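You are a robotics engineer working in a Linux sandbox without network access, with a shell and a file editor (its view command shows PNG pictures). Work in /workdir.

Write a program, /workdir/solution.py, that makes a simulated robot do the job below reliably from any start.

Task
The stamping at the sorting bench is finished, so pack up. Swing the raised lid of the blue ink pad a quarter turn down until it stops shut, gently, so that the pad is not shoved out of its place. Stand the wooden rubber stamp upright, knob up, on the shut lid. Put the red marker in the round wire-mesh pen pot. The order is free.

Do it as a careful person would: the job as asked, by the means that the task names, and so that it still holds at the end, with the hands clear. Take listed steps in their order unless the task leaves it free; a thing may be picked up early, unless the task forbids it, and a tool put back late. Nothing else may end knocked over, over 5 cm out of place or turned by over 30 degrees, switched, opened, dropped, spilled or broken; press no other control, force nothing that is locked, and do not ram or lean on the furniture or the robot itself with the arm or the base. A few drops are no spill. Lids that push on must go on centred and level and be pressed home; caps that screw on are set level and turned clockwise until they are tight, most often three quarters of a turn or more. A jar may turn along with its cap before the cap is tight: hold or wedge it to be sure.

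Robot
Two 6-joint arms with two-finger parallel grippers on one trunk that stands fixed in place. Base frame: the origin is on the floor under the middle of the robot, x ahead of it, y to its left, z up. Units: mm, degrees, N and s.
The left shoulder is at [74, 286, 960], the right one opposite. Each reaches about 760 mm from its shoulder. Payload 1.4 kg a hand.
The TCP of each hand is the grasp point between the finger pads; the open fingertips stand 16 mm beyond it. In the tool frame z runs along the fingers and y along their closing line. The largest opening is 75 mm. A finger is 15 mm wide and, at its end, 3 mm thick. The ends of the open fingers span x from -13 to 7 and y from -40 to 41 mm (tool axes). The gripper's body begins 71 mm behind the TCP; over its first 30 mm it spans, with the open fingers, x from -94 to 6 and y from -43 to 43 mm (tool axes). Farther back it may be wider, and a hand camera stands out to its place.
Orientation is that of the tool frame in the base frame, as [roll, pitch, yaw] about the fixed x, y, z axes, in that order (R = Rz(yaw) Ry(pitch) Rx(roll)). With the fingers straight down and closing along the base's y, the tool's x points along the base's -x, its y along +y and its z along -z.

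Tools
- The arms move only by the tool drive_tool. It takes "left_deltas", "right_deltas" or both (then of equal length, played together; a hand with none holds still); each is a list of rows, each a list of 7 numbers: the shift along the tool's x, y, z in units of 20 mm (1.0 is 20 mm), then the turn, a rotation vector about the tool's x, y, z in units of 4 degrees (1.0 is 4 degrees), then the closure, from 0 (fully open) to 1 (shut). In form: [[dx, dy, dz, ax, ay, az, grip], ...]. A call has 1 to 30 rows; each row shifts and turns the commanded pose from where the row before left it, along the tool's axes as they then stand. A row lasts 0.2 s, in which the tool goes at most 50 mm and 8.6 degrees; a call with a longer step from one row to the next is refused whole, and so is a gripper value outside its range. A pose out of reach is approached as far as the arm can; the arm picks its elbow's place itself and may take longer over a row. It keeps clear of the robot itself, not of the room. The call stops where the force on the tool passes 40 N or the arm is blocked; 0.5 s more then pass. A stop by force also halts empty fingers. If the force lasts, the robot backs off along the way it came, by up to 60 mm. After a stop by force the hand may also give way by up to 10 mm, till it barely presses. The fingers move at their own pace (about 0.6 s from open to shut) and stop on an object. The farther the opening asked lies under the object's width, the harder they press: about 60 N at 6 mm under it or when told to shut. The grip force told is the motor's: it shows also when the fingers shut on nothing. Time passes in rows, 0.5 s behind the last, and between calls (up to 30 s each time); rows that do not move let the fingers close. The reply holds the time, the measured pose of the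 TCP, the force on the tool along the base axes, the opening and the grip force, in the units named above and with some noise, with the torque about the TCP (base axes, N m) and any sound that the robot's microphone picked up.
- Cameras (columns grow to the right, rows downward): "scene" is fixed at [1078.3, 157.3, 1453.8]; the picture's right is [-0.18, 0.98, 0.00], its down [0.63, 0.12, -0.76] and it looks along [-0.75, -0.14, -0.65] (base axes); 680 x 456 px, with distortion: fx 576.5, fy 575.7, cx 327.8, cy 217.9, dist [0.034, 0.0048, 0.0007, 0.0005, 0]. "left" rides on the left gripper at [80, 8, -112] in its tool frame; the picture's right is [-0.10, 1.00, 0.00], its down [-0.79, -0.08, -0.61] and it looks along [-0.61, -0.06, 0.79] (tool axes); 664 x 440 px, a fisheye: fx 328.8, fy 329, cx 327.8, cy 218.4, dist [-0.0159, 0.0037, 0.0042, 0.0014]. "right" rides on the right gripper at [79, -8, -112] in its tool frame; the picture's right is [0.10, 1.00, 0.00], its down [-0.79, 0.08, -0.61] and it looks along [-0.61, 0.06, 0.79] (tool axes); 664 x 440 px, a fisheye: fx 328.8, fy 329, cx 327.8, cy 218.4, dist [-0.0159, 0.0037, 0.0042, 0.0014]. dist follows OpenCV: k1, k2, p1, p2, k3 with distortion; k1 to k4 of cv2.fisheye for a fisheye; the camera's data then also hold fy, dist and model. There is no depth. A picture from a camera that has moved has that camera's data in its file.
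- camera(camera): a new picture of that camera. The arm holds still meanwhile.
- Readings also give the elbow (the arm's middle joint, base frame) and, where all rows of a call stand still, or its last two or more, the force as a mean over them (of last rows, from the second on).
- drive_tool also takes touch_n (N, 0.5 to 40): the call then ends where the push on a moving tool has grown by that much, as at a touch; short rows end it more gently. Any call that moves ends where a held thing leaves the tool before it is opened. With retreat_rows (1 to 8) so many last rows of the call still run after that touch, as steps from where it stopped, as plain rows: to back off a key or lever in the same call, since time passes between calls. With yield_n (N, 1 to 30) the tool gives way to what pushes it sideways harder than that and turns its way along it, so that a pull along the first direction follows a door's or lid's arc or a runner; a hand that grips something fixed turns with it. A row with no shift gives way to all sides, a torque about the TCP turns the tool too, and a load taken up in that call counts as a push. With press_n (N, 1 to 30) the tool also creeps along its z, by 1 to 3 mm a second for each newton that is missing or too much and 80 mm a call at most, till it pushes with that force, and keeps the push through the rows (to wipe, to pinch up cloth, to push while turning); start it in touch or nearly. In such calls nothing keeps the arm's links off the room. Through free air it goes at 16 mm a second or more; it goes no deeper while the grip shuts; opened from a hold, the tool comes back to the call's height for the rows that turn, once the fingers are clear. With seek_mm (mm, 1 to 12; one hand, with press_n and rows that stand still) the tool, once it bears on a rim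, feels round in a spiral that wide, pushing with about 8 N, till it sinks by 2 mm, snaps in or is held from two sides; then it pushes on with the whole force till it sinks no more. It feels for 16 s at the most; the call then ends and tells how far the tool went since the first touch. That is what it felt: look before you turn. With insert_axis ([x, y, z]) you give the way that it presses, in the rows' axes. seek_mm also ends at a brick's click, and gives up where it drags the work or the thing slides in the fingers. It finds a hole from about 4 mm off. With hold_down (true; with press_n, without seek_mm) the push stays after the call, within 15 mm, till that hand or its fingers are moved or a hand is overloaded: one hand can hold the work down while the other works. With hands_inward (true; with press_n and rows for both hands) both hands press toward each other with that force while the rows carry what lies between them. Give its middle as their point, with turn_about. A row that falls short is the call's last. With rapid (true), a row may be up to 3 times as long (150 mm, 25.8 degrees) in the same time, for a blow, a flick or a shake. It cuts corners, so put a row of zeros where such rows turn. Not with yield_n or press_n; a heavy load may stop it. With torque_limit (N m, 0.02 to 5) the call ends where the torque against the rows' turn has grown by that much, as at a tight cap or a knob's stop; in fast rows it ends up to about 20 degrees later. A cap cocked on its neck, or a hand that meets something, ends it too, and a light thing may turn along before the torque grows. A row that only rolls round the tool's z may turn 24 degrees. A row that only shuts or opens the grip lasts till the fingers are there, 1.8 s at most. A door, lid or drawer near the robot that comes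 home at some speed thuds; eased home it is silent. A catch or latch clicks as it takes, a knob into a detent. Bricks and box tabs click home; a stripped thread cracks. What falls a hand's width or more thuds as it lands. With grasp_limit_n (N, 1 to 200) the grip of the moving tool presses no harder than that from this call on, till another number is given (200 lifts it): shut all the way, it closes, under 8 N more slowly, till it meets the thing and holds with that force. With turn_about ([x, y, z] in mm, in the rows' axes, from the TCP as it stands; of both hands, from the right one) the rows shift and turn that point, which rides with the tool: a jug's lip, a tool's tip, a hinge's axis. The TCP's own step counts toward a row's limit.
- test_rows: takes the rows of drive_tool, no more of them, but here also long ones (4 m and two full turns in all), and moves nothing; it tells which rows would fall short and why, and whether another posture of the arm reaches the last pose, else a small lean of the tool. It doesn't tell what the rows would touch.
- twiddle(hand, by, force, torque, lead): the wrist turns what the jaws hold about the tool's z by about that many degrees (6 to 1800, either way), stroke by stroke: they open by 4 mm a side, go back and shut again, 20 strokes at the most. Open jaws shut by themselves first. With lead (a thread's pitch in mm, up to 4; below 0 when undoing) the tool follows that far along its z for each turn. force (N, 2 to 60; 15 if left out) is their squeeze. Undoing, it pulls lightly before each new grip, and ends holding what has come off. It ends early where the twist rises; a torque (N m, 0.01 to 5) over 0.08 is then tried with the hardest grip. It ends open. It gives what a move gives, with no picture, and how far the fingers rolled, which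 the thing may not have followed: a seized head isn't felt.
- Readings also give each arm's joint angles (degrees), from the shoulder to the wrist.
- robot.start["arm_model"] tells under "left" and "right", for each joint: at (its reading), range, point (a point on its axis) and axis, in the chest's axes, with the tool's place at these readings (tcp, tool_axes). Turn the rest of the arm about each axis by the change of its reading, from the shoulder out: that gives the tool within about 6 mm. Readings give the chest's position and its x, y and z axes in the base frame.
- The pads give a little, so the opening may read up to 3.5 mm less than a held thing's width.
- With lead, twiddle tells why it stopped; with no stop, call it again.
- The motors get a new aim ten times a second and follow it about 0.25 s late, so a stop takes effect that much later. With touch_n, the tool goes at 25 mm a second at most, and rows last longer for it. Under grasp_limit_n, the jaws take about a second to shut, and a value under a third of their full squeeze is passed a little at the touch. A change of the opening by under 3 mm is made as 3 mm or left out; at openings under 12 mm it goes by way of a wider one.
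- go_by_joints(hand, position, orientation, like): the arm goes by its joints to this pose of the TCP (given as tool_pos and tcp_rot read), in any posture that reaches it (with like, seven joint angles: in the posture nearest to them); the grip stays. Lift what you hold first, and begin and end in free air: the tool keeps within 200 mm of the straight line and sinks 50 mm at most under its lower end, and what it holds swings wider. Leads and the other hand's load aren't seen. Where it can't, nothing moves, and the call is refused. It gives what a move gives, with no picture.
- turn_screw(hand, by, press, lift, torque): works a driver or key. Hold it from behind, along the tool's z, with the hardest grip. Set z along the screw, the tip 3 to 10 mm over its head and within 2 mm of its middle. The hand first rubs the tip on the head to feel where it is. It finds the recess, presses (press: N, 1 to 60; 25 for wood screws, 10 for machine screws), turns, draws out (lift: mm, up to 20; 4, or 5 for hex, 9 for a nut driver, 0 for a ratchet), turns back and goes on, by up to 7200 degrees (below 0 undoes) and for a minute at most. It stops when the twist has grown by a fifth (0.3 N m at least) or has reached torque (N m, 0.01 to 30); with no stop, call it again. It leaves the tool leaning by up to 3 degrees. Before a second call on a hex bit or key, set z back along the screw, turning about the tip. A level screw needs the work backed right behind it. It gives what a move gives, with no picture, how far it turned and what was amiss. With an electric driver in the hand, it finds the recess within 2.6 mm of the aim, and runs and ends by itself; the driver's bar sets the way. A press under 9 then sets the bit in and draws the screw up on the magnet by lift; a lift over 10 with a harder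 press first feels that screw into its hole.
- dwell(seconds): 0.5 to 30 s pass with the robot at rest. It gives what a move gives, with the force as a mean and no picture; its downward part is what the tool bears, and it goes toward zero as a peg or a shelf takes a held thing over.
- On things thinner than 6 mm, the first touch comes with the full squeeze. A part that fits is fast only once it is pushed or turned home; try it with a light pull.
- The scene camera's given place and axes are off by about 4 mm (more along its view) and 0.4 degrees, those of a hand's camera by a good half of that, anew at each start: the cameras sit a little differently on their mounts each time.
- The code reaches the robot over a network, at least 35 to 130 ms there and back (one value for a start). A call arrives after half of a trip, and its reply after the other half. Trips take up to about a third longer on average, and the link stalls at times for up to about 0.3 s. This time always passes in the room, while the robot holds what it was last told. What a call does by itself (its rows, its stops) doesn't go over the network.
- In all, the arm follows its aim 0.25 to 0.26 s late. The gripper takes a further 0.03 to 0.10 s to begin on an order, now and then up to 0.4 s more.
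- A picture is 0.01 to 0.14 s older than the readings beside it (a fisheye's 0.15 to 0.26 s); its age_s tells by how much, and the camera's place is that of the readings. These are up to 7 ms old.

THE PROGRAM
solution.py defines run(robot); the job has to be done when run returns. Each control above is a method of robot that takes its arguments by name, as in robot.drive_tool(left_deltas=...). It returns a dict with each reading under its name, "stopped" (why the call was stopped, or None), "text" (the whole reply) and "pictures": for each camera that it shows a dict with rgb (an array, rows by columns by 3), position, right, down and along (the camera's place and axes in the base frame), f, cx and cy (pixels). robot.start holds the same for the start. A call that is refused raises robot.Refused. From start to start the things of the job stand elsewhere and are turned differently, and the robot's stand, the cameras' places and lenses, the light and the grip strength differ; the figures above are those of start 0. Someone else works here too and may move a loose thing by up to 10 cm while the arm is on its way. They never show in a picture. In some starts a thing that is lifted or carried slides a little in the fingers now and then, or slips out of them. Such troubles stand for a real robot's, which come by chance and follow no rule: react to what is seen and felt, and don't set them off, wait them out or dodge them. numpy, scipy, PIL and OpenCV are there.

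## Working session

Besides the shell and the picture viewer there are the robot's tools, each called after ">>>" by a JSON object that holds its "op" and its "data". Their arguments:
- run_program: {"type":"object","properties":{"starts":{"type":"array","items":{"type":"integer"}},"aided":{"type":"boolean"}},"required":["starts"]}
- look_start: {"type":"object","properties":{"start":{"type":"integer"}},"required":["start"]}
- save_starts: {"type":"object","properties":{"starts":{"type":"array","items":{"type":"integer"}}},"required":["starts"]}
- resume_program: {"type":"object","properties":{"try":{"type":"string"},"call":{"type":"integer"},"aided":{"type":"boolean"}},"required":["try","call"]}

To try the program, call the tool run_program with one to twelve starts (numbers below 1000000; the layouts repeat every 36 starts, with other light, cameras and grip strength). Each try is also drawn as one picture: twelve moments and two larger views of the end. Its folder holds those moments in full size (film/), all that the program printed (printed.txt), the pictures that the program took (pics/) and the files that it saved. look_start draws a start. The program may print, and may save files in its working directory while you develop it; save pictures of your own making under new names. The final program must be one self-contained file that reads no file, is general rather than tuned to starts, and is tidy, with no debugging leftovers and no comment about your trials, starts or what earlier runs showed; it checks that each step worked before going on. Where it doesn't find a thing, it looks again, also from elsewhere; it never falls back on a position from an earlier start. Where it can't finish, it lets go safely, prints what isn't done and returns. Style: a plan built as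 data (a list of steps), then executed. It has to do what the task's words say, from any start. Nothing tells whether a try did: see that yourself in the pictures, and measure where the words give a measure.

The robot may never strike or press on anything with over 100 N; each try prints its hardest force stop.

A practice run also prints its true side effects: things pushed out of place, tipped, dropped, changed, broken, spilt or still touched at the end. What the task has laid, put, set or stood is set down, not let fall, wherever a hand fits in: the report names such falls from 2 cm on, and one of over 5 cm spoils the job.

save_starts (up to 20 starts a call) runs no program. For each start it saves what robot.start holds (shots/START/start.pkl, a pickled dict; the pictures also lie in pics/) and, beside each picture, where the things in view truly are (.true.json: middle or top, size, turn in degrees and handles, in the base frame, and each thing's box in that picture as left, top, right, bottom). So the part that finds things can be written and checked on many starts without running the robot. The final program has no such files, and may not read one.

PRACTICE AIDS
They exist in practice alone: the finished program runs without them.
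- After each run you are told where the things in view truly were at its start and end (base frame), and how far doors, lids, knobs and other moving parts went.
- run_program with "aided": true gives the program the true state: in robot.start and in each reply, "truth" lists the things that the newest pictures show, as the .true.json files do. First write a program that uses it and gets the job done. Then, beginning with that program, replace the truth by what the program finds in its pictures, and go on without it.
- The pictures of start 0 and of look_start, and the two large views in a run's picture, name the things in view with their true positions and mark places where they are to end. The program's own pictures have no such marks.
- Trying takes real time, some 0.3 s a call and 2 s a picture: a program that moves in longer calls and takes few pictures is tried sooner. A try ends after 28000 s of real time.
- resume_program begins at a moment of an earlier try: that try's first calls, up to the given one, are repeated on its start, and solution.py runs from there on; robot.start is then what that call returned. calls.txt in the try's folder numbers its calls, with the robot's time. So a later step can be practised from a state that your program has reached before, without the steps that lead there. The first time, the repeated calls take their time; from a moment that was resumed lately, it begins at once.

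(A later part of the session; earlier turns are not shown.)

```bash
cd /workdir && cat src/d_arm.py src/e_plan.py
```

```text
# ---------------------------------------------------------------- the arms

OPEN = 75.0
FINGERTIP = np.array([[7, 0, 16], [-8, 0, 16]], float)
# Balls (x, y, z, radius) in the tool frame. A finger's y counts from its inner face; its first few are its tip.
FINGER_BALLS = np.array([[2, 2, 11, 5], [-4, 2, 10, 5], [-3, 3, 0, 9], [-8, 4, -15, 14], [-7, 8, -34, 15], [-28, 6, -36, 13],
                         [-8, 11, -57, 17], [-36, 10, -56, 15], [-60, 9, -58, 14], [-83, 9, -60, 13]], float)
TIP_BALLS = 4
HAND_BALLS = np.array([*product([-18, -44, -70], [-24, 24], [-86], [24]), [-44, 0, -120, 32], [-44, 0, -166, 34],
                       [10, 0, -123, 10], [35, 0, -123, 10], [60, 0, -123, 12], [89, 0, -123, 24]], float)
FINGER_HULL = np.array([[8, 0, 17], [8, 4, 17], [-10, 0, 16], [8, 22, -55], [8, 24, -65], [8, 0, -65], [-60, 0, -65]], float)
PALM_HULL = np.array(list(product([8, -94], [-62, 0, 62], [-68, -101])), float)
TRUNK = [Box([-70, -430, 803], [168, 430, 872]), Post((0, 0, 0), 75, 810), Post((0, 0, 860), 40, 700),
         Post((60, 300, 860), 48, 130), Post((60, -300, 860), 48, 130)]


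class Setback(Exception):
    """A step didn't go as planned; it may be tried again."""


def hand_axes(heading, pitch, roll=0.0):
    """Fingers down, leaning by pitch toward the heading; with no roll they close along a level line."""
    return turn(Z, heading) @ turn(Y, -np.asarray(pitch, float)) @ np.diag([-1.0, 1, -1]) @ turn(Z, roll)


def both_fingers(points, opening):
    mirrored = [points.copy(), points.copy()]
    for copy, side in zip(mirrored, (1, -1)):
        copy[:, 1] = side * (copy[:, 1] + opening / 2)
    return mirrored


def carried(poses, balls):
    middles = poses.outer(balls[:, :3])
    return np.concatenate([middles, np.broadcast_to(balls[:, 3:], (*middles.shape[:-1], 1))], axis=-1)


class Linkage:
    """An arm's kinematics: a yaw, three parallel pitch joints, then the wrist's yaw and roll."""
    JOINTS = [0, 1, 3, 4, 5, 6]
    SQUARE = np.array([0, 0, 90, 0, 90, 0.0])

    def __init__(self, start, side):
        model = start["arm_model"][side]
        chest = Pose(start["chest position"], np.transpose(start["chest axes"]))
        self.zero, self.range = np.array(model["at"])[self.JOINTS], np.array(model["range"])[self.JOINTS]
        self.points = chest.outer(np.array(model["point"])[self.JOINTS])
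        self.axes = np.array(model["axis"])[self.JOINTS] @ chest.axes.T
        self.tool = chest @ Pose(model["tcp"], Rotation.from_matrix(np.transpose(model["tool_axes"])).as_matrix())
        self.tool, self.points, self.axes = self.forward(self.SQUARE)
        self.zero = self.SQUARE
        self.wrist = np.array([*self.points[4, :2], self.points[5, 2]])

    def forward(self, angles):
        """The tool's pose, and each joint's point and axis."""
        moved, points, axes = ORIGIN, [], []
        for point, axis, angle in zip(self.points, self.axes, np.moveaxis(angles - self.zero, -1, 0)):
            rotation = turn(axis, angle)
            moved = moved @ Pose(point - rotation @ point, rotation)
            points.append(moved.outer(point))
            axes.append(moved.axes @ axis)
        return moved @ self.tool, np.stack(points, -2), np.stack(axes, -2)

    def inverse(self, poses):
        """Joint angles for tool poses, and by how many degrees they stay inside their ranges."""
        moved = poses @ self.tool.inverse()
        x, y, z = np.moveaxis(moved.outer(self.wrist) - self.points[0], -1, 0)
        yaw = np.degrees(np.arctan2(y, x))
        m = turn(Z, -yaw) @ moved.axes
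        pitch = np.arctan2(-m[..., 2, 0], m[..., 0, 0])
        swing, roll = np.arcsin(np.clip(m[..., 1, 0], -1, 1)), np.arctan2(-m[..., 1, 2], m[..., 1, 1])
        shoulder, upper, fore, hand = np.diff([*self.points[:4], self.wrist], axis=0) @ [1, 0, 1j]
        span = np.hypot(x, y) + 1j * z - shoulder - hand * np.exp(-1j * pitch)
        cosine = (abs(span) ** 2 + abs(upper) ** 2 - abs(fore) ** 2) / (2 * abs(span) * abs(upper))
        elbow = abs(upper) * span / abs(span) * np.exp(1j * np.arccos(np.clip(cosine, -1, 1)))
        first, second = np.angle(upper / elbow), np.angle(fore / (span - elbow))
        turns = np.degrees(np.stack([np.radians(yaw), first, second - first, pitch - second, swing, roll], -1))
        angles = self.zero + turns * np.sign(np.sum(self.axes * [Z, Y, Y, Y, Z, X], axis=1))
        slack = np.minimum(angles - self.range[:, 0], self.range[:, 1] - angles).min(-1)
        return angles, np.where(abs(cosine) < 1, slack, -90)

    def balls(self, angles, opening):
        """Balls that hold the hand (fingertips first, camera last) and balls that hold the arm behind it."""
        tool, points, axes = self.forward(angles)
        fingers = np.stack(both_fingers(FINGER_BALLS, opening), axis=1).reshape(-1, 4)
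        motor = points[..., 4, :] + 25 * axes[..., 4, :] * np.sign(self.axes[4, 2])
        links = [points[..., i, :] * (1 - share) + points[..., i + 1, :] * share for i in (1, 2) for share in (0.2, 0.4, 0.6, 0.8, 1)]
        middles = np.stack([*links, motor], -2)
        return carried(tool, np.vstack([fingers, HAND_BALLS])), np.insert(middles, 3, 42.0, axis=-1)


class Arm:
    """One arm: where it is read to be, where it is told to be, and what it holds."""

    def __init__(self, robot, side):
        self.robot, self.side, self.linkage = robot, side, Linkage(robot.start, side)
        self.base = self.linkage.points[0]
        self.skew, self.opening, self.load = np.eye(3), OPEN, None
        self.read(robot.start)
        self.aim = self.reading
        self.camera = self.reading.inverse() @ camera_pose(robot.start["pictures"][side])

    def read(self, reply):
        axes = Rotation.from_euler("xyz", reply[f"{self.side}_tcp_rot"], degrees=True).as_matrix()
        self.reading = Pose(reply[f"{self.side}_tool_pos"], axes)
        self.angles = np.array(reply[f"{self.side}_joint angles"])[Linkage.JOINTS]
        self.width = reply[f"{self.side}_gripper_width"]

    @property
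    def pose(self):
        """The reading, set right by the tilt that the hand's camera last showed."""
        return Pose(self.reading.at, self.reading.axes @ self.skew)

    def drive(self, aims, openings=None):
        """One row for each aim."""
        openings = np.broadcast_to(self.opening if openings is None else openings, len(aims.at))
        for first in range(0, len(openings), 30):
            rows = []
            for i in range(first, min(first + 30, len(openings))):
                step = self.aim.inverse() @ aims[i]
                rows.append(np.hstack([step.at / 20, turn_vector(step.axes) / 4, 1 - openings[i] / OPEN]).tolist())
                self.aim, self.opening = aims[i], float(openings[i])
            reply = self.robot.drive_tool(**{f"{self.side}_deltas": rows})
            self.read(reply)
            if reply["stopped"] or np.linalg.norm(self.reading.at - self.aim.at) > 45:
                self.aim = self.reading
                raise Setback(f"the {self.side} arm stopped short ({reply['stopped']})")

    def follow(self, path, speed, opening=None):
        """Take the aim along a fine path, at most speed mm a row, easing in and out."""
        steps = path[:-1].inverse() @ path[1:]
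        sizes = np.maximum(np.linalg.norm(steps.at, axis=1) / speed, np.linalg.norm(turn_vector(steps.axes), axis=1) / 5)
        clock = np.concatenate([[0], np.cumsum(sizes + 1e-6)])
        count = int(np.ceil(1.3 * clock[-1]))
        time = np.arange(1, count + 1) / count
        marks = np.interp(clock[-1] * (time - 0.3 * np.sin(2 * np.pi * time) / (2 * np.pi)), clock, np.arange(len(clock)))
        before = np.minimum(marks.astype(int), len(sizes) - 1)
        aims = Pose.stack([path[i].toward(path[i + 1], [mark - i])[0] for i, mark in zip(before, marks)])
        self.drive(aims, opening)

    def aim_for(self, poses):
        """The aims that bring the hand to poses near by, given how it trails its aim now."""
        return Pose(poses.at + self.aim.at - self.pose.at, poses.axes @ self.pose.axes.T @ self.aim.axes)

    def line(self, target, speed=15, opening=None):
        self.follow(Pose.stack([self.aim, self.aim_for(target)]), speed, opening)

    def settle(self, target, within=2.0):
        """Go to a pose near by, and make up for the joints' friction until the reading is there."""
        for _ in range(6):
            self.line(target)
            if np.linalg.norm(self.pose.at - target.at) < within:
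                break

    def lower(self, touch, beyond):
        """Go down to where the hand or its load should touch, and on, until the hand stops following its aim."""
        self.settle(touch.shifted(18 * Z), 3)
        self.line(touch.shifted(9 * Z), 8)
        lag = 0.0
        while self.pose.at[2] > touch.at[2] - beyond:
            height = self.pose.at[2]
            aside = np.clip(0.5 * (touch.at - self.pose.at), -1.5, 1.5) * [1, 1, 0] * (height > touch.at[2] + 4)
            self.line(self.pose.shifted(aside - 3 * Z), 8)
            sunk = height - self.pose.at[2]
            lag = 0.0 if sunk > 2 else lag + 3 - sunk
            if lag > (4 if self.pose.at[2] < touch.at[2] + 4 else 11):
                return True
        return False

    def grip(self, opening, rows=1):
        """Move the fingers over so many rows, and give them time to get there."""
        self.drive(Pose.stack([self.aim] * (rows + 1)), [*np.linspace(self.opening, opening, rows + 1)[1:], opening])


# ---------------------------------------------------------------- planning

BENCH = "bench"
Load = namedtuple("Load", "shape pose")


def grid(*values):
    return [column.ravel() for column in np.meshgrid(*(np.asarray(v, float) for v in values), indexing="ij")]


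def tip_depth(axes):
    """How far the fingertips reach below the TCP."""
    return -(axes[..., 2, :] @ FINGERTIP.T).min(-1)


class Planner:
    """Rates an arm's poses by how near they come to its joints' ends and to the things around."""

    def __init__(self, arm, things):
        self.arm, self.things = arm, things

    def clearance(self, balls, but=()):
        points = balls[..., :3]
        gaps = [solid.distance(points) for solid in TRUNK]
        if BENCH not in but:
            gaps.append(points[..., 2] - BENCH_Z)
        for name, thing in self.things.items():
            if name not in but:
                gaps += [solid.distance(thing.pose.inner(points)) for solid in thing.shape.solids]
        return (np.min(gaps, axis=0) - balls[..., 3]).min(-1)

    def strain(self, poses, opening, touching=(), load=None):
        """A cost for each pose, infinite where it can't be had. Only fingertips and load may near what is named."""
        angles, slack = self.arm.linkage.inverse(poses)
        cost, able = np.full(slack.shape, np.inf), slack > 1.5
        if not able.any():
            return cost
        hand, links = self.arm.linkage.balls(angles[able], opening)
        held = (load.shape.name,) if load else ()
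        gaps = [self.clearance(hand[:, :2 * TIP_BALLS], (*touching, *held)), self.clearance(hand[:, 2 * TIP_BALLS:], held),
                self.clearance(links[:, 4:], held),
                np.linalg.norm(links[..., :3] - hand[:, -1:, :3], axis=-1).min(-1) - links[0, 0, 3] - hand[0, -1, 3]]
        if load:
            gaps.append(self.clearance(carried(poses[able], carried(load.pose, load.shape.balls)), (*touching, *held)))
        gaps = np.array(gaps)
        cramped = np.square(np.maximum(28 - gaps, 0) / 12).sum(0) + np.where(gaps.min(0) > 1, 0, np.inf)
        cost[able] = cramped + np.square(np.maximum(16 - slack[able], 0) / 7)
        return cost

    def route(self, start, end, opening, load):
        """A fine path between two poses: straight or by the joints, as low as is safe."""
        linkage, shares = self.arm.linkage, np.linspace(0, 1, 25)
        options = []
        for lift, by_joints in product((0, 25, 50, 80, 120, 170), (False, True)):
            level = min(start.at[2], end.at[2]) + lift
            a, b = (pose.shifted(max(level - pose.at[2], 0) * Z) for pose in (start, end))
            ends = linkage.inverse(Pose.stack([a, b]))[0]
            across = linkage.forward(ends[0] + np.outer(shares, ends[1] - ends[0]))[0] if by_joints else a.toward(b, shares)
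            legs = [start.toward(a, shares[:-1:4]), across, b.toward(end, shares[4::4])]
            path = Pose(np.vstack([leg.at for leg in legs]), np.vstack([leg.axes for leg in legs]))
            costs = self.strain(path, opening, (), load)
            away = np.minimum(*(np.linalg.norm(path.at - pose.at, axis=1) + np.linalg.norm(turn_vector(path.axes @ pose.axes.T), axis=1)
                                for pose in (start, end)))
            smooth = abs(np.diff(linkage.inverse(path)[0], axis=0)).max() < 25
            if smooth:
                options.append((np.max(costs[away > 12], initial=0) + lift / 60 + 0.2 * by_joints, path))
        cost, path = min(options, key=lambda option: option[0], default=(np.inf, None))
        if np.isinf(cost):
            raise Setback(f"the {self.arm.side} arm has no free way")
        return path

    def vantage(self, near, sighting, opening, load):
        """A pose with the axes of the one given and close to it, from which the hand's camera sees the thing well."""
        x, y, z = grid(np.arange(-140, 141, 20), np.arange(-140, 141, 20), np.arange(0, 121, 20))
        poses = near.shifted(np.column_stack([x, y, z]))
        points = sighting.pose.outer(sighting.shape.template(sighting.pose.inner(near.backed(200).at), 12).points)
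        rays = poses.inverse().outer(points) - self.arm.camera.at
        lengths = np.linalg.norm(rays, axis=-1)
        rays /= lengths[..., None]
        across, down, along = np.moveaxis(rays @ self.arm.camera.axes, -1, 0)
        seen = (along > 0.62) & (abs(down) < 0.5)
        screens = np.vstack([*both_fingers(FINGER_BALLS, opening), HAND_BALLS[:8]])
        if load:
            screens = np.vstack([screens, carried(load.pose, load.shape.balls)])
        offsets = screens[:, :3] - self.arm.camera.at
        seen &= np.all(rays @ unit(offsets).T < np.cos(np.arcsin(screens[:, 3] / np.linalg.norm(offsets, axis=1))), axis=-1)
        cost = 8 * (1 - seen.mean(1)) + (np.hypot(x, y) + z) / 100 + np.maximum(185 - lengths.mean(1), 0) / 25
        cost += np.linalg.norm(poses.at - self.arm.pose.at, axis=1) / 500
        best = np.argsort(cost)[:300]
        cost = cost[best] + self.strain(poses[best], opening, (), load)
        return poses[best[cost.argmin()]] if np.isfinite(cost.min()) else near


# Each kind of handling gives its choices as arrays of poses with a cost of their own.

PUSH_RADIUS = 52.0
Carry = namedtuple("Carry", "grasps goals entry rise pick_opening free_opening")


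def push_path(pad, axes, angles):
    """Tool poses that take the shut fingertips round the hinge, for each choice of axes and each angle over the pad."""
    angles = np.radians(angles)[:, None]
    tips = pad.outer([0, Pad.HALF_WIDTH, Pad.TOP] + PUSH_RADIUS * (np.sin(angles) * Z - np.cos(angles) * Y))
    at = tips - (axes @ [0, 0, 16.0] * [1, 1, 0] - np.multiply.outer(tip_depth(axes), Z))[..., None, :]
    return Pose(at, axes[..., None, :, :])


def push_start(lid_angle):
    return min(lid_angle + 42, 165)


def plan_push(planner, pad):
    """The cost and the tool's axes of the best way for this arm to swing the lid shut."""
    x, y, _ = pad.pose.at - planner.arm.base
    swing, pitch, roll = grid(range(-60, 61, 20), range(0, 51, 10), range(-90, 91, 30))
    axes = hand_axes(np.degrees(np.arctan2(y, x)) + swing, pitch, roll)
    path = push_path(pad.pose, axes, np.linspace(push_start(pad.shape.lid_angle), 0, 6))
    lying = Planner(planner.arm, {**planner.things, Pad.name: pad._replace(shape=SHUT_PAD)})
    cost = lying.strain(path, 0, (Pad.name, BENCH)).max(1) + planner.strain(path[:, 0], 0, (Pad.name,))
    cost += planner.strain(path[:, 0].shifted(50 * Z), 0)
    flanks = np.array([[7, 0, -20], [-34, 0, -20], [0, 12, -20], [0, -12, -20]]) - 16 * Z
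    flanks = flanks @ np.swapaxes(axes, 1, 2)
    overhang = np.max(flanks @ -pad.pose.axes[:, 1] / np.maximum(flanks[..., 2], 1), axis=1)
    cost += 1.5 * np.square(np.maximum(overhang, 0)) + np.square(pitch / 45) + np.square(swing / 120) + np.square(roll / 120)
    return cost.min(), axes[cost.argmin()]


def stamp_grasps(stamp):
    """Round the knob, a little deep; no deeper than the bench lets the fingertips go."""
    heading, pitch = grid(range(0, 360, 15), range(0, 51, 10))
    axes = hand_axes(heading, pitch)
    at = stamp.outer(Stamp.KNOB) + 4 * axes[:, :, 2] + 7 * axes[:, :, 0]
    at[:, 2] = np.maximum(at[:, 2], stamp.outer(Stamp.KNOB)[2] - Stamp.KNOB_RADIUS + 1 + tip_depth(axes))
    return Pose(at, axes), np.square(pitch / 45) + 20 * np.square(axes[:, :, 1] @ stamp.axes[:, 2])


def marker_grasps(marker):
    """Across the barrel near either end, with the fingertips on the bench."""
    along, pitch, flip = grid([24, 34, 44, 112], np.arange(-40, 41, 5), [0, 180])
    x, y, _ = marker.axes[:, 2]
    axes = hand_axes(np.degrees(np.arctan2(y, x)) + flip, pitch)
    at = marker.outer(np.outer(along, Z)) - 11 * axes[:, :, 2]
    at[:, 2] = marker.outer(np.outer(along, Z))[:, 2] - Marker.RADIUS + tip_depth(axes)
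    return Pose(at, axes), np.square(pitch / 45) + np.minimum(abs(along - 34) / 30, 1)


def on_lid(pad):
    """The stamp upright in the middle of the lid, best with its block along the pad."""
    yaw = np.arange(0, 360, 15.0)
    goals = pad @ Pose(Pad.TOP * Z, turn(Z, yaw))
    return goals, goals.shifted(22 * Z), 1.2 * np.square(np.sin(np.radians(yaw)))


def in_pot(pot):
    """The marker on the pot's floor, either end down and near upright; it enters by the middle of the rim."""
    lean, bearing, spin, flip = grid([0, 9, 18], range(0, 360, 45), range(0, 360, 15), [0, 1])
    lean, bearing, spin, flip = (column[(lean > 0) | (bearing == 0)] for column in (lean, bearing, spin, flip))
    axes = turn(Z, bearing) @ turn(Y, lean) @ turn(Z, spin)
    ends = Pose(np.outer(flip, Z) * Marker.LENGTH, turn(X, 180 * flip))
    feet = pot.at + 4 * Z - axes[:, :, 2] * [1, 1, 0] * Pot.HEIGHT / 2
    return Pose(feet, axes) @ ends, Pose(pot.at + (Pot.HEIGHT + 24) * Z, axes) @ ends, np.square(lean / 14)


def set_down_cost(planner, load_poses, shape, goals, entries, target, opening):
    """For each pose of a load in the hand (rows) and each goal (columns)."""
    cost = np.zeros((len(load_poses.at), len(goals.at)))
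    without = Planner(planner.arm, {name: thing for name, thing in planner.things.items() if name != shape.name})
    for row, held in enumerate(load_poses[i] for i in range(len(cost))):
        load, hand = Load(shape, held), goals @ held.inverse()
        cost[row] = without.strain(entries @ held.inverse(), opening, (target,), load)
        able = np.isfinite(cost[row])
        cost[row, able] += without.strain(hand[able], opening, (target, BENCH), load)
        cost[row, able] += without.strain(hand[able].backed(45), opening) / 2
    return cost


def pick_cost(planner, grasps, name, opening):
    lifted = grasps.shifted(45 * Z)
    return planner.strain(grasps, opening, (name, BENCH)) + planner.strain(lifted, opening, (name,))
```

```bash
cd /workdir && cat dev.py sheet.py t_scene.py t_plan.py; cat solution.py | head -80; ls runs runs/*
```

```text
import pickle, json, time, sys
from lib import *
from sheet import sheet
def truth(i):
    T={}
    for c in ['left','right','scene']:
        for t in json.load(open(f'/workdir/shots/{i}/pics/000_{c}.true.json'))['things']: T[t['name']]=t
    return T
def true_pose(T,shape):
    t=T[shape.name]; c=np.array(t['centre'],float)
    if shape.name=='red marker':
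        R=turn(Z,t['yaw']+90); return Pose(np.array([*c[:2],720])+R@X*7.75,R)@shape.rest
    return Pose(np.array([*c[:2],720.]),turn(Z,t['yaw']))
def draw(v,shape,pose,r=None,size=400,gain=1.4,spots=True):
    t=shape.template(pose.inner(v.camera.at),3.5)
    u,w=v.project(pose.outer(t.points)); cx,cy=int((u.min()+u.max())/2),int((w.min()+w.max())/2)
    r=r or int(max(np.ptp(u),np.ptp(w))/2*1.25)+3; s=size/(2*r)
    M=np.array([[s,0,size/2-s*cx],[0,s,size/2-s*cy]])
    im=cv2.warpAffine(np.clip(v.picture['rgb'][:,:,::-1]*gain,0,255).astype(np.uint8),M,(size,size),flags=cv2.INTER_CUBIC)
    for a,b in zip(u,w): cv2.circle(im,(int(round(s*(a-cx)+size/2)),int(round(s*(b-cy)+size/2))),1,(0,255,0),-1)
    if spots:
        u,w=v.project(pose.outer(t.spots))
        for a,b,c in zip(u,w,t.colours): cv2.drawMarker(im,(int(s*(a-cx)+size/2),int(s*(b-cy)+size/2)),{WOOD:(0,0,255),RED:(0,255,255),WHITE:(255,0,0),GREY:(255,255,255),BLUE:(255,255,0)}[c],0,5)
    return im
def perr(shape,p,q):
    d=p.outer(shape.key_spot)-q.outer(shape.key_spot); y=turn_vector(p.axes@q.axes.T)[2]
    per=360 if shape in (OPEN_PAD,MARKER) else 180
    return d, (0 if shape is POT else (y+per/2)%per-per/2)
import sys, cv2, numpy as np
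def sheet(files, out, cols=3, scale=1.0, labels=None):
    ims=[]
    for i,f in enumerate(files):
        im=cv2.imread(f) if isinstance(f,str) else f.copy()
        if scale!=1: im=cv2.resize(im,None,fx=scale,fy=scale,interpolation=cv2.INTER_AREA if scale<1 else cv2.INTER_CUBIC)
        cv2.putText(im,str(labels[i] if labels else (f if isinstance(f,str) else i)),(5,16),0,0.5,(0,255,255),1)
        ims.append(im)
    h=max(i.shape[0] for i in ims); w=max(i.shape[1] for i in ims)
    rows=(len(ims)+cols-1)//cols
    S=np.zeros((rows*h,cols*w,3),np.uint8)
    for i,im in enumerate(ims): S[i//cols*h:i//cols*h+im.shape[0], i%cols*w:i%cols*w+im.shape[1]]=im
    cv2.imwrite(out,S)
from dev import *
import multiprocessing as mp
cv2.setNumThreads(1)
def one(i):
    st=pickle.load(open(f'shots/{i}/start.pkl','rb')); T=truth(i)
    t0=time.time(); v=View(st['pictures']['scene']); s=f'{i} {time.time()-t0:.1f}s '
    for sh in [OPEN_PAD,STAMP,MARKER,POT]:
        t0=time.time(); f=v.find(sh); q=true_pose(T,sh)
        if not f: s+='| NONE '; continue
        d,y=perr(sh,f[0].pose,q)
        wrong=[x.score for x in f if np.linalg.norm(perr(sh,x.pose,q)[0])>25 or abs(perr(sh,x.pose,q)[1])>25]
        bad='!!' if np.linalg.norm(d)>25 or abs(y)>15 else ''
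        s+=f'| {bad}{f[0].score:.2f}/{max(wrong+[0]):.2f} {d[0]:.0f},{d[1]:.0f},{y:.0f} {time.time()-t0:.1f}s '
    return s
if __name__=='__main__':
    with mp.Pool(2) as p:
        for s in p.imap(one,eval(sys.argv[1])): print(s,flush=True)
from dev import *
class FakeRobot:
    def __init__(s,i): s.start=pickle.load(open(f'shots/{i}/start.pkl','rb'))
def world(i,jit=None):
    T=truth(i); return {s.name:Sighting(s,true_pose(T,s),1,np.eye(3)) for s in [OPEN_PAD,STAMP,MARKER,POT]}
def desc(a,p):
    q,sl=a.linkage.inverse(p); return f"{q.round().astype(int).tolist()} tilt {np.degrees(np.arccos(-p.axes[2,2])):.0f}"
if __name__=='__main__':
  for i in eval(sys.argv[1]):
    r=FakeRobot(i); W=world(i); s=f'{i}: '; t0=time.time()
    A=[Arm(r,h) for h in ('left','right')]
    if i==0:
        for a in A: print(a.linkage.inverse(a.reading),a.angles, a.camera.at)
    s+='push '+' '.join(f'{plan_push(Planner(a,W),W[Pad.name])[0]:.1f}' for a in A)
    W[Pad.name]=W[Pad.name]._replace(shape=SHUT_PAD)
    for sh,gr,go,tg,op in [(MARKER,marker_grasps,in_pot,Pot.name,45),(STAMP,stamp_grasps,on_lid,Pad.name,65)]:
        s+=' | '+sh.name[-6:]; best=None
        for a in A:
            P=Planner(a,W); G,c=gr(W[sh.name].pose); c=c+pick_cost(P,G,sh.name,op); k=np.argsort(c)[:30]; k=k[np.isfinite(c[k])]
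            if not len(k): s+=' nopick'; continue
            goals,ent,gc=go(W[tg].pose); H=G[k].inverse()@W[sh.name].pose
            C=set_down_cost(P,H,sh,goals,ent,tg,40)+gc+c[k,None]; g,f=np.unravel_index(C.argmin(),C.shape)
            s+=f' {C.min():.1f}({c[k[g]]:.1f})'
            if best is None or C.min()<best[0]: best=(C.min(),desc(a,G[k[g]])+' > '+(desc(a,goals[f]@H[g].inverse())+f' gc{gc[f]:.1f}' if sh is MARKER else ''))
        s+=' '+(best[1] if best else '')
    print(s,f'{time.time()-t0:.1f}s',flush=True)
import numpy as np, pickle, os, time
from scipy.spatial.transform import Rotation as Rot
LOG=[]
def pose(r,h):
    return np.array(r[h+'_tool_pos'],float), Rot.from_euler('xyz',r[h+'_tcp_rot'],degrees=True).as_matrix()
def down(yaw,pitch=0):
    return Rot.from_euler('z',yaw,degrees=True).as_matrix()@Rot.from_euler('y',-pitch,degrees=True).as_matrix()@np.diag([-1.,1,-1])
def run(robot):
    print(os.getcwd(), os.listdir('.'), os.path.exists('/workdir/sheet.py'), [a for a in dir(robot) if a[0]!='_'])
    r=robot.start
    cmd={h:pose(r,h) for h in ('left','right')}
    def go(h,p,R,g=0,step=30,**kw):
        p0,R0=cmd[h]; p=np.array(p,float)
        rv=Rot.from_matrix(R0.T@R).as_rotvec(degrees=True)
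        n=int(max(1,np.ceil(np.linalg.norm(p-p0)/step),np.ceil(np.linalg.norm(rv)/7)))
        rows=[]
        for i in range(n):
            Ri=R0@Rot.from_rotvec(rv*i/n,degrees=True).as_matrix()
            rows.append([*(Ri.T@(p-p0)/n/20),*(rv/n/4),g])
        rows=[[float(a) for a in x] for x in rows]
        r=robot.drive_tool(**{h+'_deltas':rows},**kw)
        cmd[h]=(p,R)
        q,Q=pose(r,h)
        print(h,'t',r['t'],'cmd',p.round(1),'err',(q-p).round(1),Rot.from_matrix(Q@R.T).as_rotvec(degrees=True).round(1),'F',r[h+'_contact_force'],r[h+'_joint angles'],r['stopped'],list(r.get('pictures',{})))
        return r
    def cam(c):
        r=robot.camera(camera=c); LOG.append(r); return r
    r=go('right',[400,-200,950],down(0)); print(r['text']); print(r.keys())
    r=cam('right'); print(r['text']); print(r.keys())
    r=go('right',[400,-200,950],down(0))
    r=go('right',[400,-200,950],down(0))
    print(robot.test_rows(right_deltas=[[0,0,5,0,0,0,0],[-20,0,0,0,0,0,0]]))
    for p,R in [([480,-200,900],down(0)),([480,-180,860],down(0)),([567,-231,840],down(30)),([567,-231,840],down(-30)),([463,-162,850],down(80)),([463,-162,850],down(-70)),([500,-162,850],down(0,30)),([500,-162,850],down(0,-20)),([500,-100,850],down(0))]:
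        go('right',p,R); cam('right')
    for i in range(5): go('right',[500,-100,850-2*(i+1)],down(0))
    for i in range(5): go('right',[500,-100,840+2*(i+1)],down(0))
    for i in range(5): go('right',[500+2*(i+1),-100,850],down(0))
    go('right',[450,-60,850],down(0),1)
    cam('right')
    go('right',[450,-60,780],down(0),1)
    cam('right'); cam('scene')
    r=go('right',[450,-60,700],down(0),1,step=5,touch_n=4); print(r['text'])
    cam('right'); cam('scene')
    r=robot.drive_tool(right_deltas=[[0,0,0,0,0,0,1]]); print(r['text'])
    r=robot.drive_tool(right_deltas=[[0,0,-1,0,0,0,1]]*3); print(r['text'])
    cmd['right']=pose(r,'right')
    go('right',[350,-250,950],down(0),0)
    for p,R in [([450,100,950],down(0)),([565,55,830],down(0)),([580,55,790],down(0,-25)),([500,200,900],down(0,20)),([427,309,920],down(0,55))]:
        go('left',p,R); cam('left')
    cam('scene')
    pickle.dump(LOG,open('log.pkl','wb'))
runs:
003_start0

runs/003_start0:
calls.txt
film
film.png
log.pkl
pics
printed.txt
solution.py
```

View /workdir/start0/pics/000_scene.png

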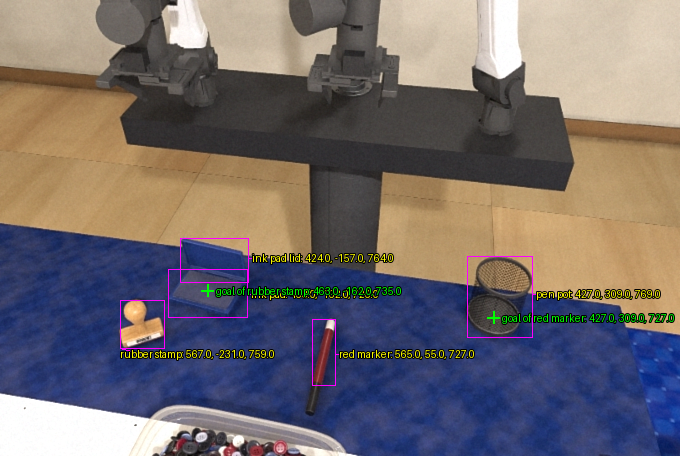

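```bash
cd /workdir && cat runs/003_start0/printed.txt | cut -c1-330 | head -90; cat shots/0/pics/000_scene.true.json | head -60
```

```text
/workdir/runs/003_start0 ['.link', 'solution.py', 'printed.txt', 'pics'] True ['Refused', 'start']
right t 1.4 cmd [ 400. -200.  950.] err [-2.5 -1.5  2.4] [0.1 0.1 0.1] F [-8.8, -4.0, -3.5] [14.4, 27.6, 0.0, 76.5, 76.0, 89.9, 14.3] None []
t: 1.4
left_tool_pos: [268.3, 53.9, 1009.8]
left_tcp_rot: [179.9, 0.3, 179.8]
left_contact_force: [1.9, -0.3, 0.0]
left_wrist_torque: [0.01, 0.01, 0.0]
left_gripper_width: 75.0
left_grasp_force: 0.1
left_joint angles: [44.5, 18.3, 0.0, 76.4, 85.2, 90.3, 44.3]
left_elbow: [132.9, 228.0, 1211.1]
right_tool_pos: [397.5, -201.5, 952.4]
right_tcp_rot: [179.9, -0.1, -179.9]
right_contact_force: [-8.8, -4.0, -3.5]
right_wrist_torque: [0.05, -0.07, 0.13]
right_gripper_width: 75.0
right_grasp_force: 0.1
right_joint angles: [14.4, 27.6, 0.0, 76.5, 76.0, 89.9, 14.3]
right_elbow: [198.0, -264.9, 1194.0]
right joints allow a turn about the tool's z of: [100.0, -140.0]
chest position: [0.1, 0.2, 960.1]
chest axes: [[1.0, 0.0, 0.0], [0.0, 1.0, 0.0], [0.0, 0.0, 1.0]]
dict_keys(['stopped', 'text', 't', 'left_tool_pos', 'left_tcp_rot', 'left_contact_force', 'left_wrist_torque', 'left_gripper_width', 'left_grasp_force', 'left_joint angles', 'left_elbow', 'right_tool_pos', 'right_tcp_rot', 'right_contact_force', 'right_wrist_torque', 'right_gripper_width', 'right_grasp_force', 'right_joint angle
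taken
dict_keys(['stopped', 'text', 'taken', 'truth', 'pictures'])
right t 2.2 cmd [ 400. -200.  950.] err [-1.3 -1.2  2.9] [ 0.2 -0.1  0.1] F [-3.3, -1.0, -1.6] [14.5, 27.6, 0.0, 76.3, 75.9, 89.9, 14.3] None []
right t 3.0 cmd [ 400. -200.  950.] err [-1.2 -1.1  2.9] [ 0.2 -0.1  0.1] F [-5.2, -2.3, -1.0] [14.5, 27.6, 0.0, 76.3, 75.9, 89.9, 14.3] None []
{'stopped': None, 'text': 'right hand would fall short: row 2 (row 2: joint 4 at its end (1 is at the shoulder); short by 274.0 mm and 0.0 degrees; no clear posture reaches the last pose from here)', 'right hand would fall short': 'row 2 (row 2: joint 4 at its end (1 is at the shoulder); short by 274.0 mm and 0.0 degrees; no cle
right t 4.4 cmd [ 480. -200.  900.] err [-1.9  1.5  4.3] [ 0.2 -0.3 -0.1] F [-10.3, -1.8, -2.4] [12.3, 49.1, 0.0, 51.8, 78.7, 89.9, 12.5] None []
right t 5.6 cmd [ 480. -180.  860.] err [ 2.7 -2.3  6.9] [ 0.3 -0.7  0.1] F [-6.5, -2.4, 0.5] [14.1, 51.4, 0.0, 56.2, 71.6, 89.9, 14.0] None []
right t 6.9 cmd [ 567. -231.  840.] err [-39.1  22.6  12.2] [  0.3  -0.6 -13.5] F [-6.2, -1.2, 0.6] [11.5, 72.2, 0.0, 19.6, 87.6, 89.9, -5.0] None []
right t 9.4 cmd [ 567. -231.  840.] err [-42.2  23.2   3. ] [ -0.1   0.6 -13.1] F [12.9, 3.0, -0.2] [7.1, 61.0, 0.0, 43.9, 75.7, 89.9, 50.2] None []
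right t 13.2 cmd [ 463. -162.  850.] err [-21.8  44.7   2.2] [  0.1   0.5 -13.9] F [6.6, 3.5, -0.4] [29.1, 46.5, 0.0, 68.6, 65.3, 89.7, -37.0] None []
right t 18.4 cmd [ 463. -162.  850.] err [-22.1  46.1   4.2] [ -0.    0.5 -13. ] F [-0.3, -0.2, -0.7] [19.9, 35.6, 0.0, 86.7, 58.1, 89.8, 102.9] None []
right t 21.2 cmd [ 500. -162.  850.] err [-23.   35.8   3.5] [ -0.1   0.5 -14.1] F [4.8, 2.4, -0.5] [26.2, 31.1, 0.0, 95.6, 30.1, 108.7, 36.4] None []
right t 23.3 cmd [ 500. -162.  850.] err [-23.2  37.8  10. ] [ -1.5 -13.4 -13.6] F [-2.1, -1.7, -0.4] [18.6, 65.3, 0.0, 33.1, 87.1, 86.5, 32.0] None []
right t 24.6 cmd [ 500. -100.  850.] err [-10.   34.2   5.5] [ -1.4 -11.9 -13.2] F [8.7, 4.0, 0.0] [27.9, 53.6, 0.0, 53.9, 63.4, 97.8, 40.5] None []
right t 25.4 cmd [ 500. -100.  848.] err [-9.8 33.9  7.2] [ -1.4 -11.9 -13.2] F [1.5, 1.2, -0.1] [27.9, 53.6, 0.0, 53.9, 63.4, 97.8, 40.5] None []
right t 26.2 cmd [ 500. -100.  846.] err [-8.6 34.9  9.2] [ -1.1 -12.2 -13.2] F [3.4, 2.2, 1.2] [27.9, 53.7, 0.0, 53.9, 63.0, 97.8, 40.5] None []
right t 27.0 cmd [ 500. -100.  844.] err [-8.  35.3 10.4] [ -1.  -12.4 -13.2] F [7.4, 4.1, 1.2] [27.9, 53.6, 0.0, 54.1, 62.6, 97.8, 40.5] None []
right t 27.8 cmd [ 500. -100.  842.] err [-7.2 35.  11.5] [ -1.  -12.5 -13.3] F [4.4, 2.2, 2.1] [27.8, 53.6, 0.0, 54.3, 62.3, 97.8, 40.5] None []
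right t 28.5 cmd [ 500. -100.  840.] err [-7.  34.6 12.1] [ -1.  -12.5 -13.3] F [2.5, 1.9, 1.9] [27.8, 53.7, 0.0, 54.5, 62.0, 97.8, 40.5] None []
right t 29.3 cmd [ 500. -100.  842.] err [-7.1 34.6 10.1] [ -1.  -12.5 -13.3] F [-0.2, -0.1, -0.3] [27.8, 53.7, 0.0, 54.5, 62.0, 97.8, 40.5] None []
right t 30.1 cmd [ 500. -100.  844.] err [-7.8 34.5  8.5] [ -1.1 -12.4 -13.3] F [-2.8, -1.7, -1.0] [27.8, 53.7, 0.0, 54.5, 62.2, 97.8, 40.5] None []
right t 30.8 cmd [ 500. -100.  846.] err [-8.3 34.2  6.7] [ -1.1 -12.3 -13.3] F [-0.1, -0.5, -0.9] [27.8, 53.6, 0.0, 54.5, 62.4, 97.8, 40.5] None []
right t 31.6 cmd [ 500. -100.  848.] err [-9.  34.5  4.7] [ -1.2 -12.2 -13.2] F [-0.5, -0.6, -0.2] [27.9, 53.6, 0.0, 54.5, 62.5, 97.8, 40.5] None []
right t 32.3 cmd [ 500. -100.  850.] err [-10.1  33.5   2.6] [ -1.4 -11.8 -13.3] F [-0.4, -1.0, -1.5] [27.8, 53.6, 0.0, 54.5, 62.9, 97.8, 40.5] None []
right t 33.1 cmd [ 502. -100.  850.] err [-10.6  33.5   5.4] [ -1.3 -12.1 -13.3] F [-3.3, -1.9, -2.9] [27.8, 53.6, 0.0, 53.9, 63.2, 97.8, 40.5] None []
right t 33.9 cmd [ 504. -100.  850.] err [-9.8 34.8 10.9] [ -0.9 -12.6 -13.4] F [-5.1, -1.9, -0.5] [27.7, 53.7, 0.0, 52.6, 63.8, 97.8, 40.5] None []
right t 34.6 cmd [ 506. -100.  850.] err [-10.1  34.7  13.5] [ -0.8 -12.8 -13.5] F [-8.5, -3.6, -1.1] [27.7, 53.9, 0.0, 51.5, 64.4, 97.8, 40.4] None []
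right t 35.4 cmd [ 508. -100.  850.] err [-10.3  35.3  14.7] [ -0.7 -12.9 -13.5] F [-7.6, -3.5, -1.6] [27.6, 54.3, 0.0, 50.5, 64.9, 97.8, 40.4] None []
right t 36.1 cmd [ 510. -100.  850.] err [-10.   34.3  15.8] [ -0.8 -12.9 -13.7] F [-7.6, -3.5, -1.1] [27.4, 54.8, 0.0, 49.4, 65.6, 97.8, 40.4] None []
right t 37.3 cmd [450. -60. 850.] err [ 0.9 43.1 -7.4] [ -1.6 -12.2 -13.3] F [2.3, 1.3, 0.8] [35.3, 52.0, 0.0, 59.6, 60.3, 99.3, 48.0] None []
right t 38.5 cmd [450. -60. 780.] err [19.2 42.5  5. ] [ -0.8 -13.3 -13.8] F [-2.6, -1.3, 0.9] [34.1, 58.0, 0.0, 61.9, 50.5, 99.3, 47.2] None []
right t 39.6 cmd [450. -60. 700.] err [16.3 41.9 81.6] [ -1.1 -12.9 -13.7] F [-5.9, -3.6, -0.9] [34.1, 58.1, 0.0, 62.4, 50.4, 99.2, 47.2] stopped in row 2 (right hand): the force on the tool changed by as much as was asked; the commanded pose now lies on the row's line, as far along as the tool got []
t: 39.6
left_tool_pos: [268.1, 53.8, 1009.8]
left_tcp_rot: [179.9, 0.3, 179.8]
left_contact_force: [0.0, 0.1, 0.0]
left_wrist_torque: [-0.02, 0.03, -0.04]
left_gripper_width: 75.0
left_grasp_force: 0.0
left_joint angles: [44.5, 18.3, 0.0, 76.4, 85.2, 90.3, 44.3]
left_elbow: [132.9, 228.0, 1211.1]
right_tool_pos: [466.3, -18.1, 781.6]
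right_tcp_rot: [179.5, 12.9, 166.2]
right_contact_force: [-5.9, -3.6, -0.9]
right_wrist_torque: [0.01, -0.02, 0.0]
right_gripper_width: 0.0
right_grasp_force: 45.6
right_joint angles: [34.1, 58.1, 0.0, 62.4, 50.4, 99.2, 47.2]
right_elbow: [262.0, -163.0, 1099.0]
right joints allow a turn about the tool's z of: [70.0, -60.0]
chest position: [0.1, 0.2, 960.1]
chest axes: [[1.0, 0.0, 0.0], [0.0, 1.0, 0.0], [0.0, 0.0, 1.0]]
stopped in row 2 (right hand): the force on the tool changed by as much as was asked; the commanded pose now lies on the row's line, as far along as the tool got
t: 40.5
left_tool_pos: [268.2, 53.8, 1009.8]
left_tcp_rot: [179.9, 0.3, 179.8]
left_contact_force: [-0.2, -0.4, 0.0]
left_mean force: [-0.22, 0.12, 0.0]
left_wrist_torque: [-0.01, 0.04, 0.0]
left_gripper_width: 75.0
left_grasp_force: 0.1
left_joint angles: [44.5, 18.3, 0.0, 76.4, 85.2, 90.3, 44.3]
left_elbow: [132.9, 228.0, 1211.1]
right_tool_pos: [466.9, -19.2, 784.6]
right_tcp_rot: [179.7, 12.8, 166.1]
right_contact_force: [-3.8, -2.2, -1.1]
right_mean force: [-5.08, -2.88, -0.37]
{"time_s": 0.0, "things": [{"name": "ink pad lid", "centre": [424.0, -157.0, 764.0], "handles": [[430.0, -158.0, 800.0]], "moves": "turns", "axis": [-0.13, -0.99, 0.0], "pivot": [427.0, -158.0, 728.0], "now": 85.0, "shut_open": [0.0, 180.0], "box": [180, 238, 248, 282]}, {"name": "rubber stamp", "centre": [567.0, -231.0, 759.0], "size": [62.0, 32.0, 78.0], "yaw": 124.0, "tilt": 0, "foot_top_z": [720.0, 798.0], "handles": [[567.0, -231.0, 781.0]], "box": [120, 300, 164, 348]}, {"name": "ink pad", "centre": [463.0, -162.0, 726.0], "size": [110.0, 72.0, 12.0], "yaw": 83.0, "tilt": 0, "foot_top_z": [720.0, 732.0], "box": [168, 269, 247, 317]}, {"name": "red marker", "centre": [565.0, 55.0, 727.0], "size": [14.0, 14.0, 149.0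], "yaw": -90.0, "tilt": 90, "foot_top_z": [719.0, 736.0], "box": [312, 319, 335, 385]}, {"name": "pen pot", "centre": [427.0, 309.0, 769.0], "size": [80.0, 80.0, 98.0], "yaw": -148.0, "tilt": 0, "foot_top_z": [720.0, 818.0], "box": [467, 256, 532, 337]}]}
```

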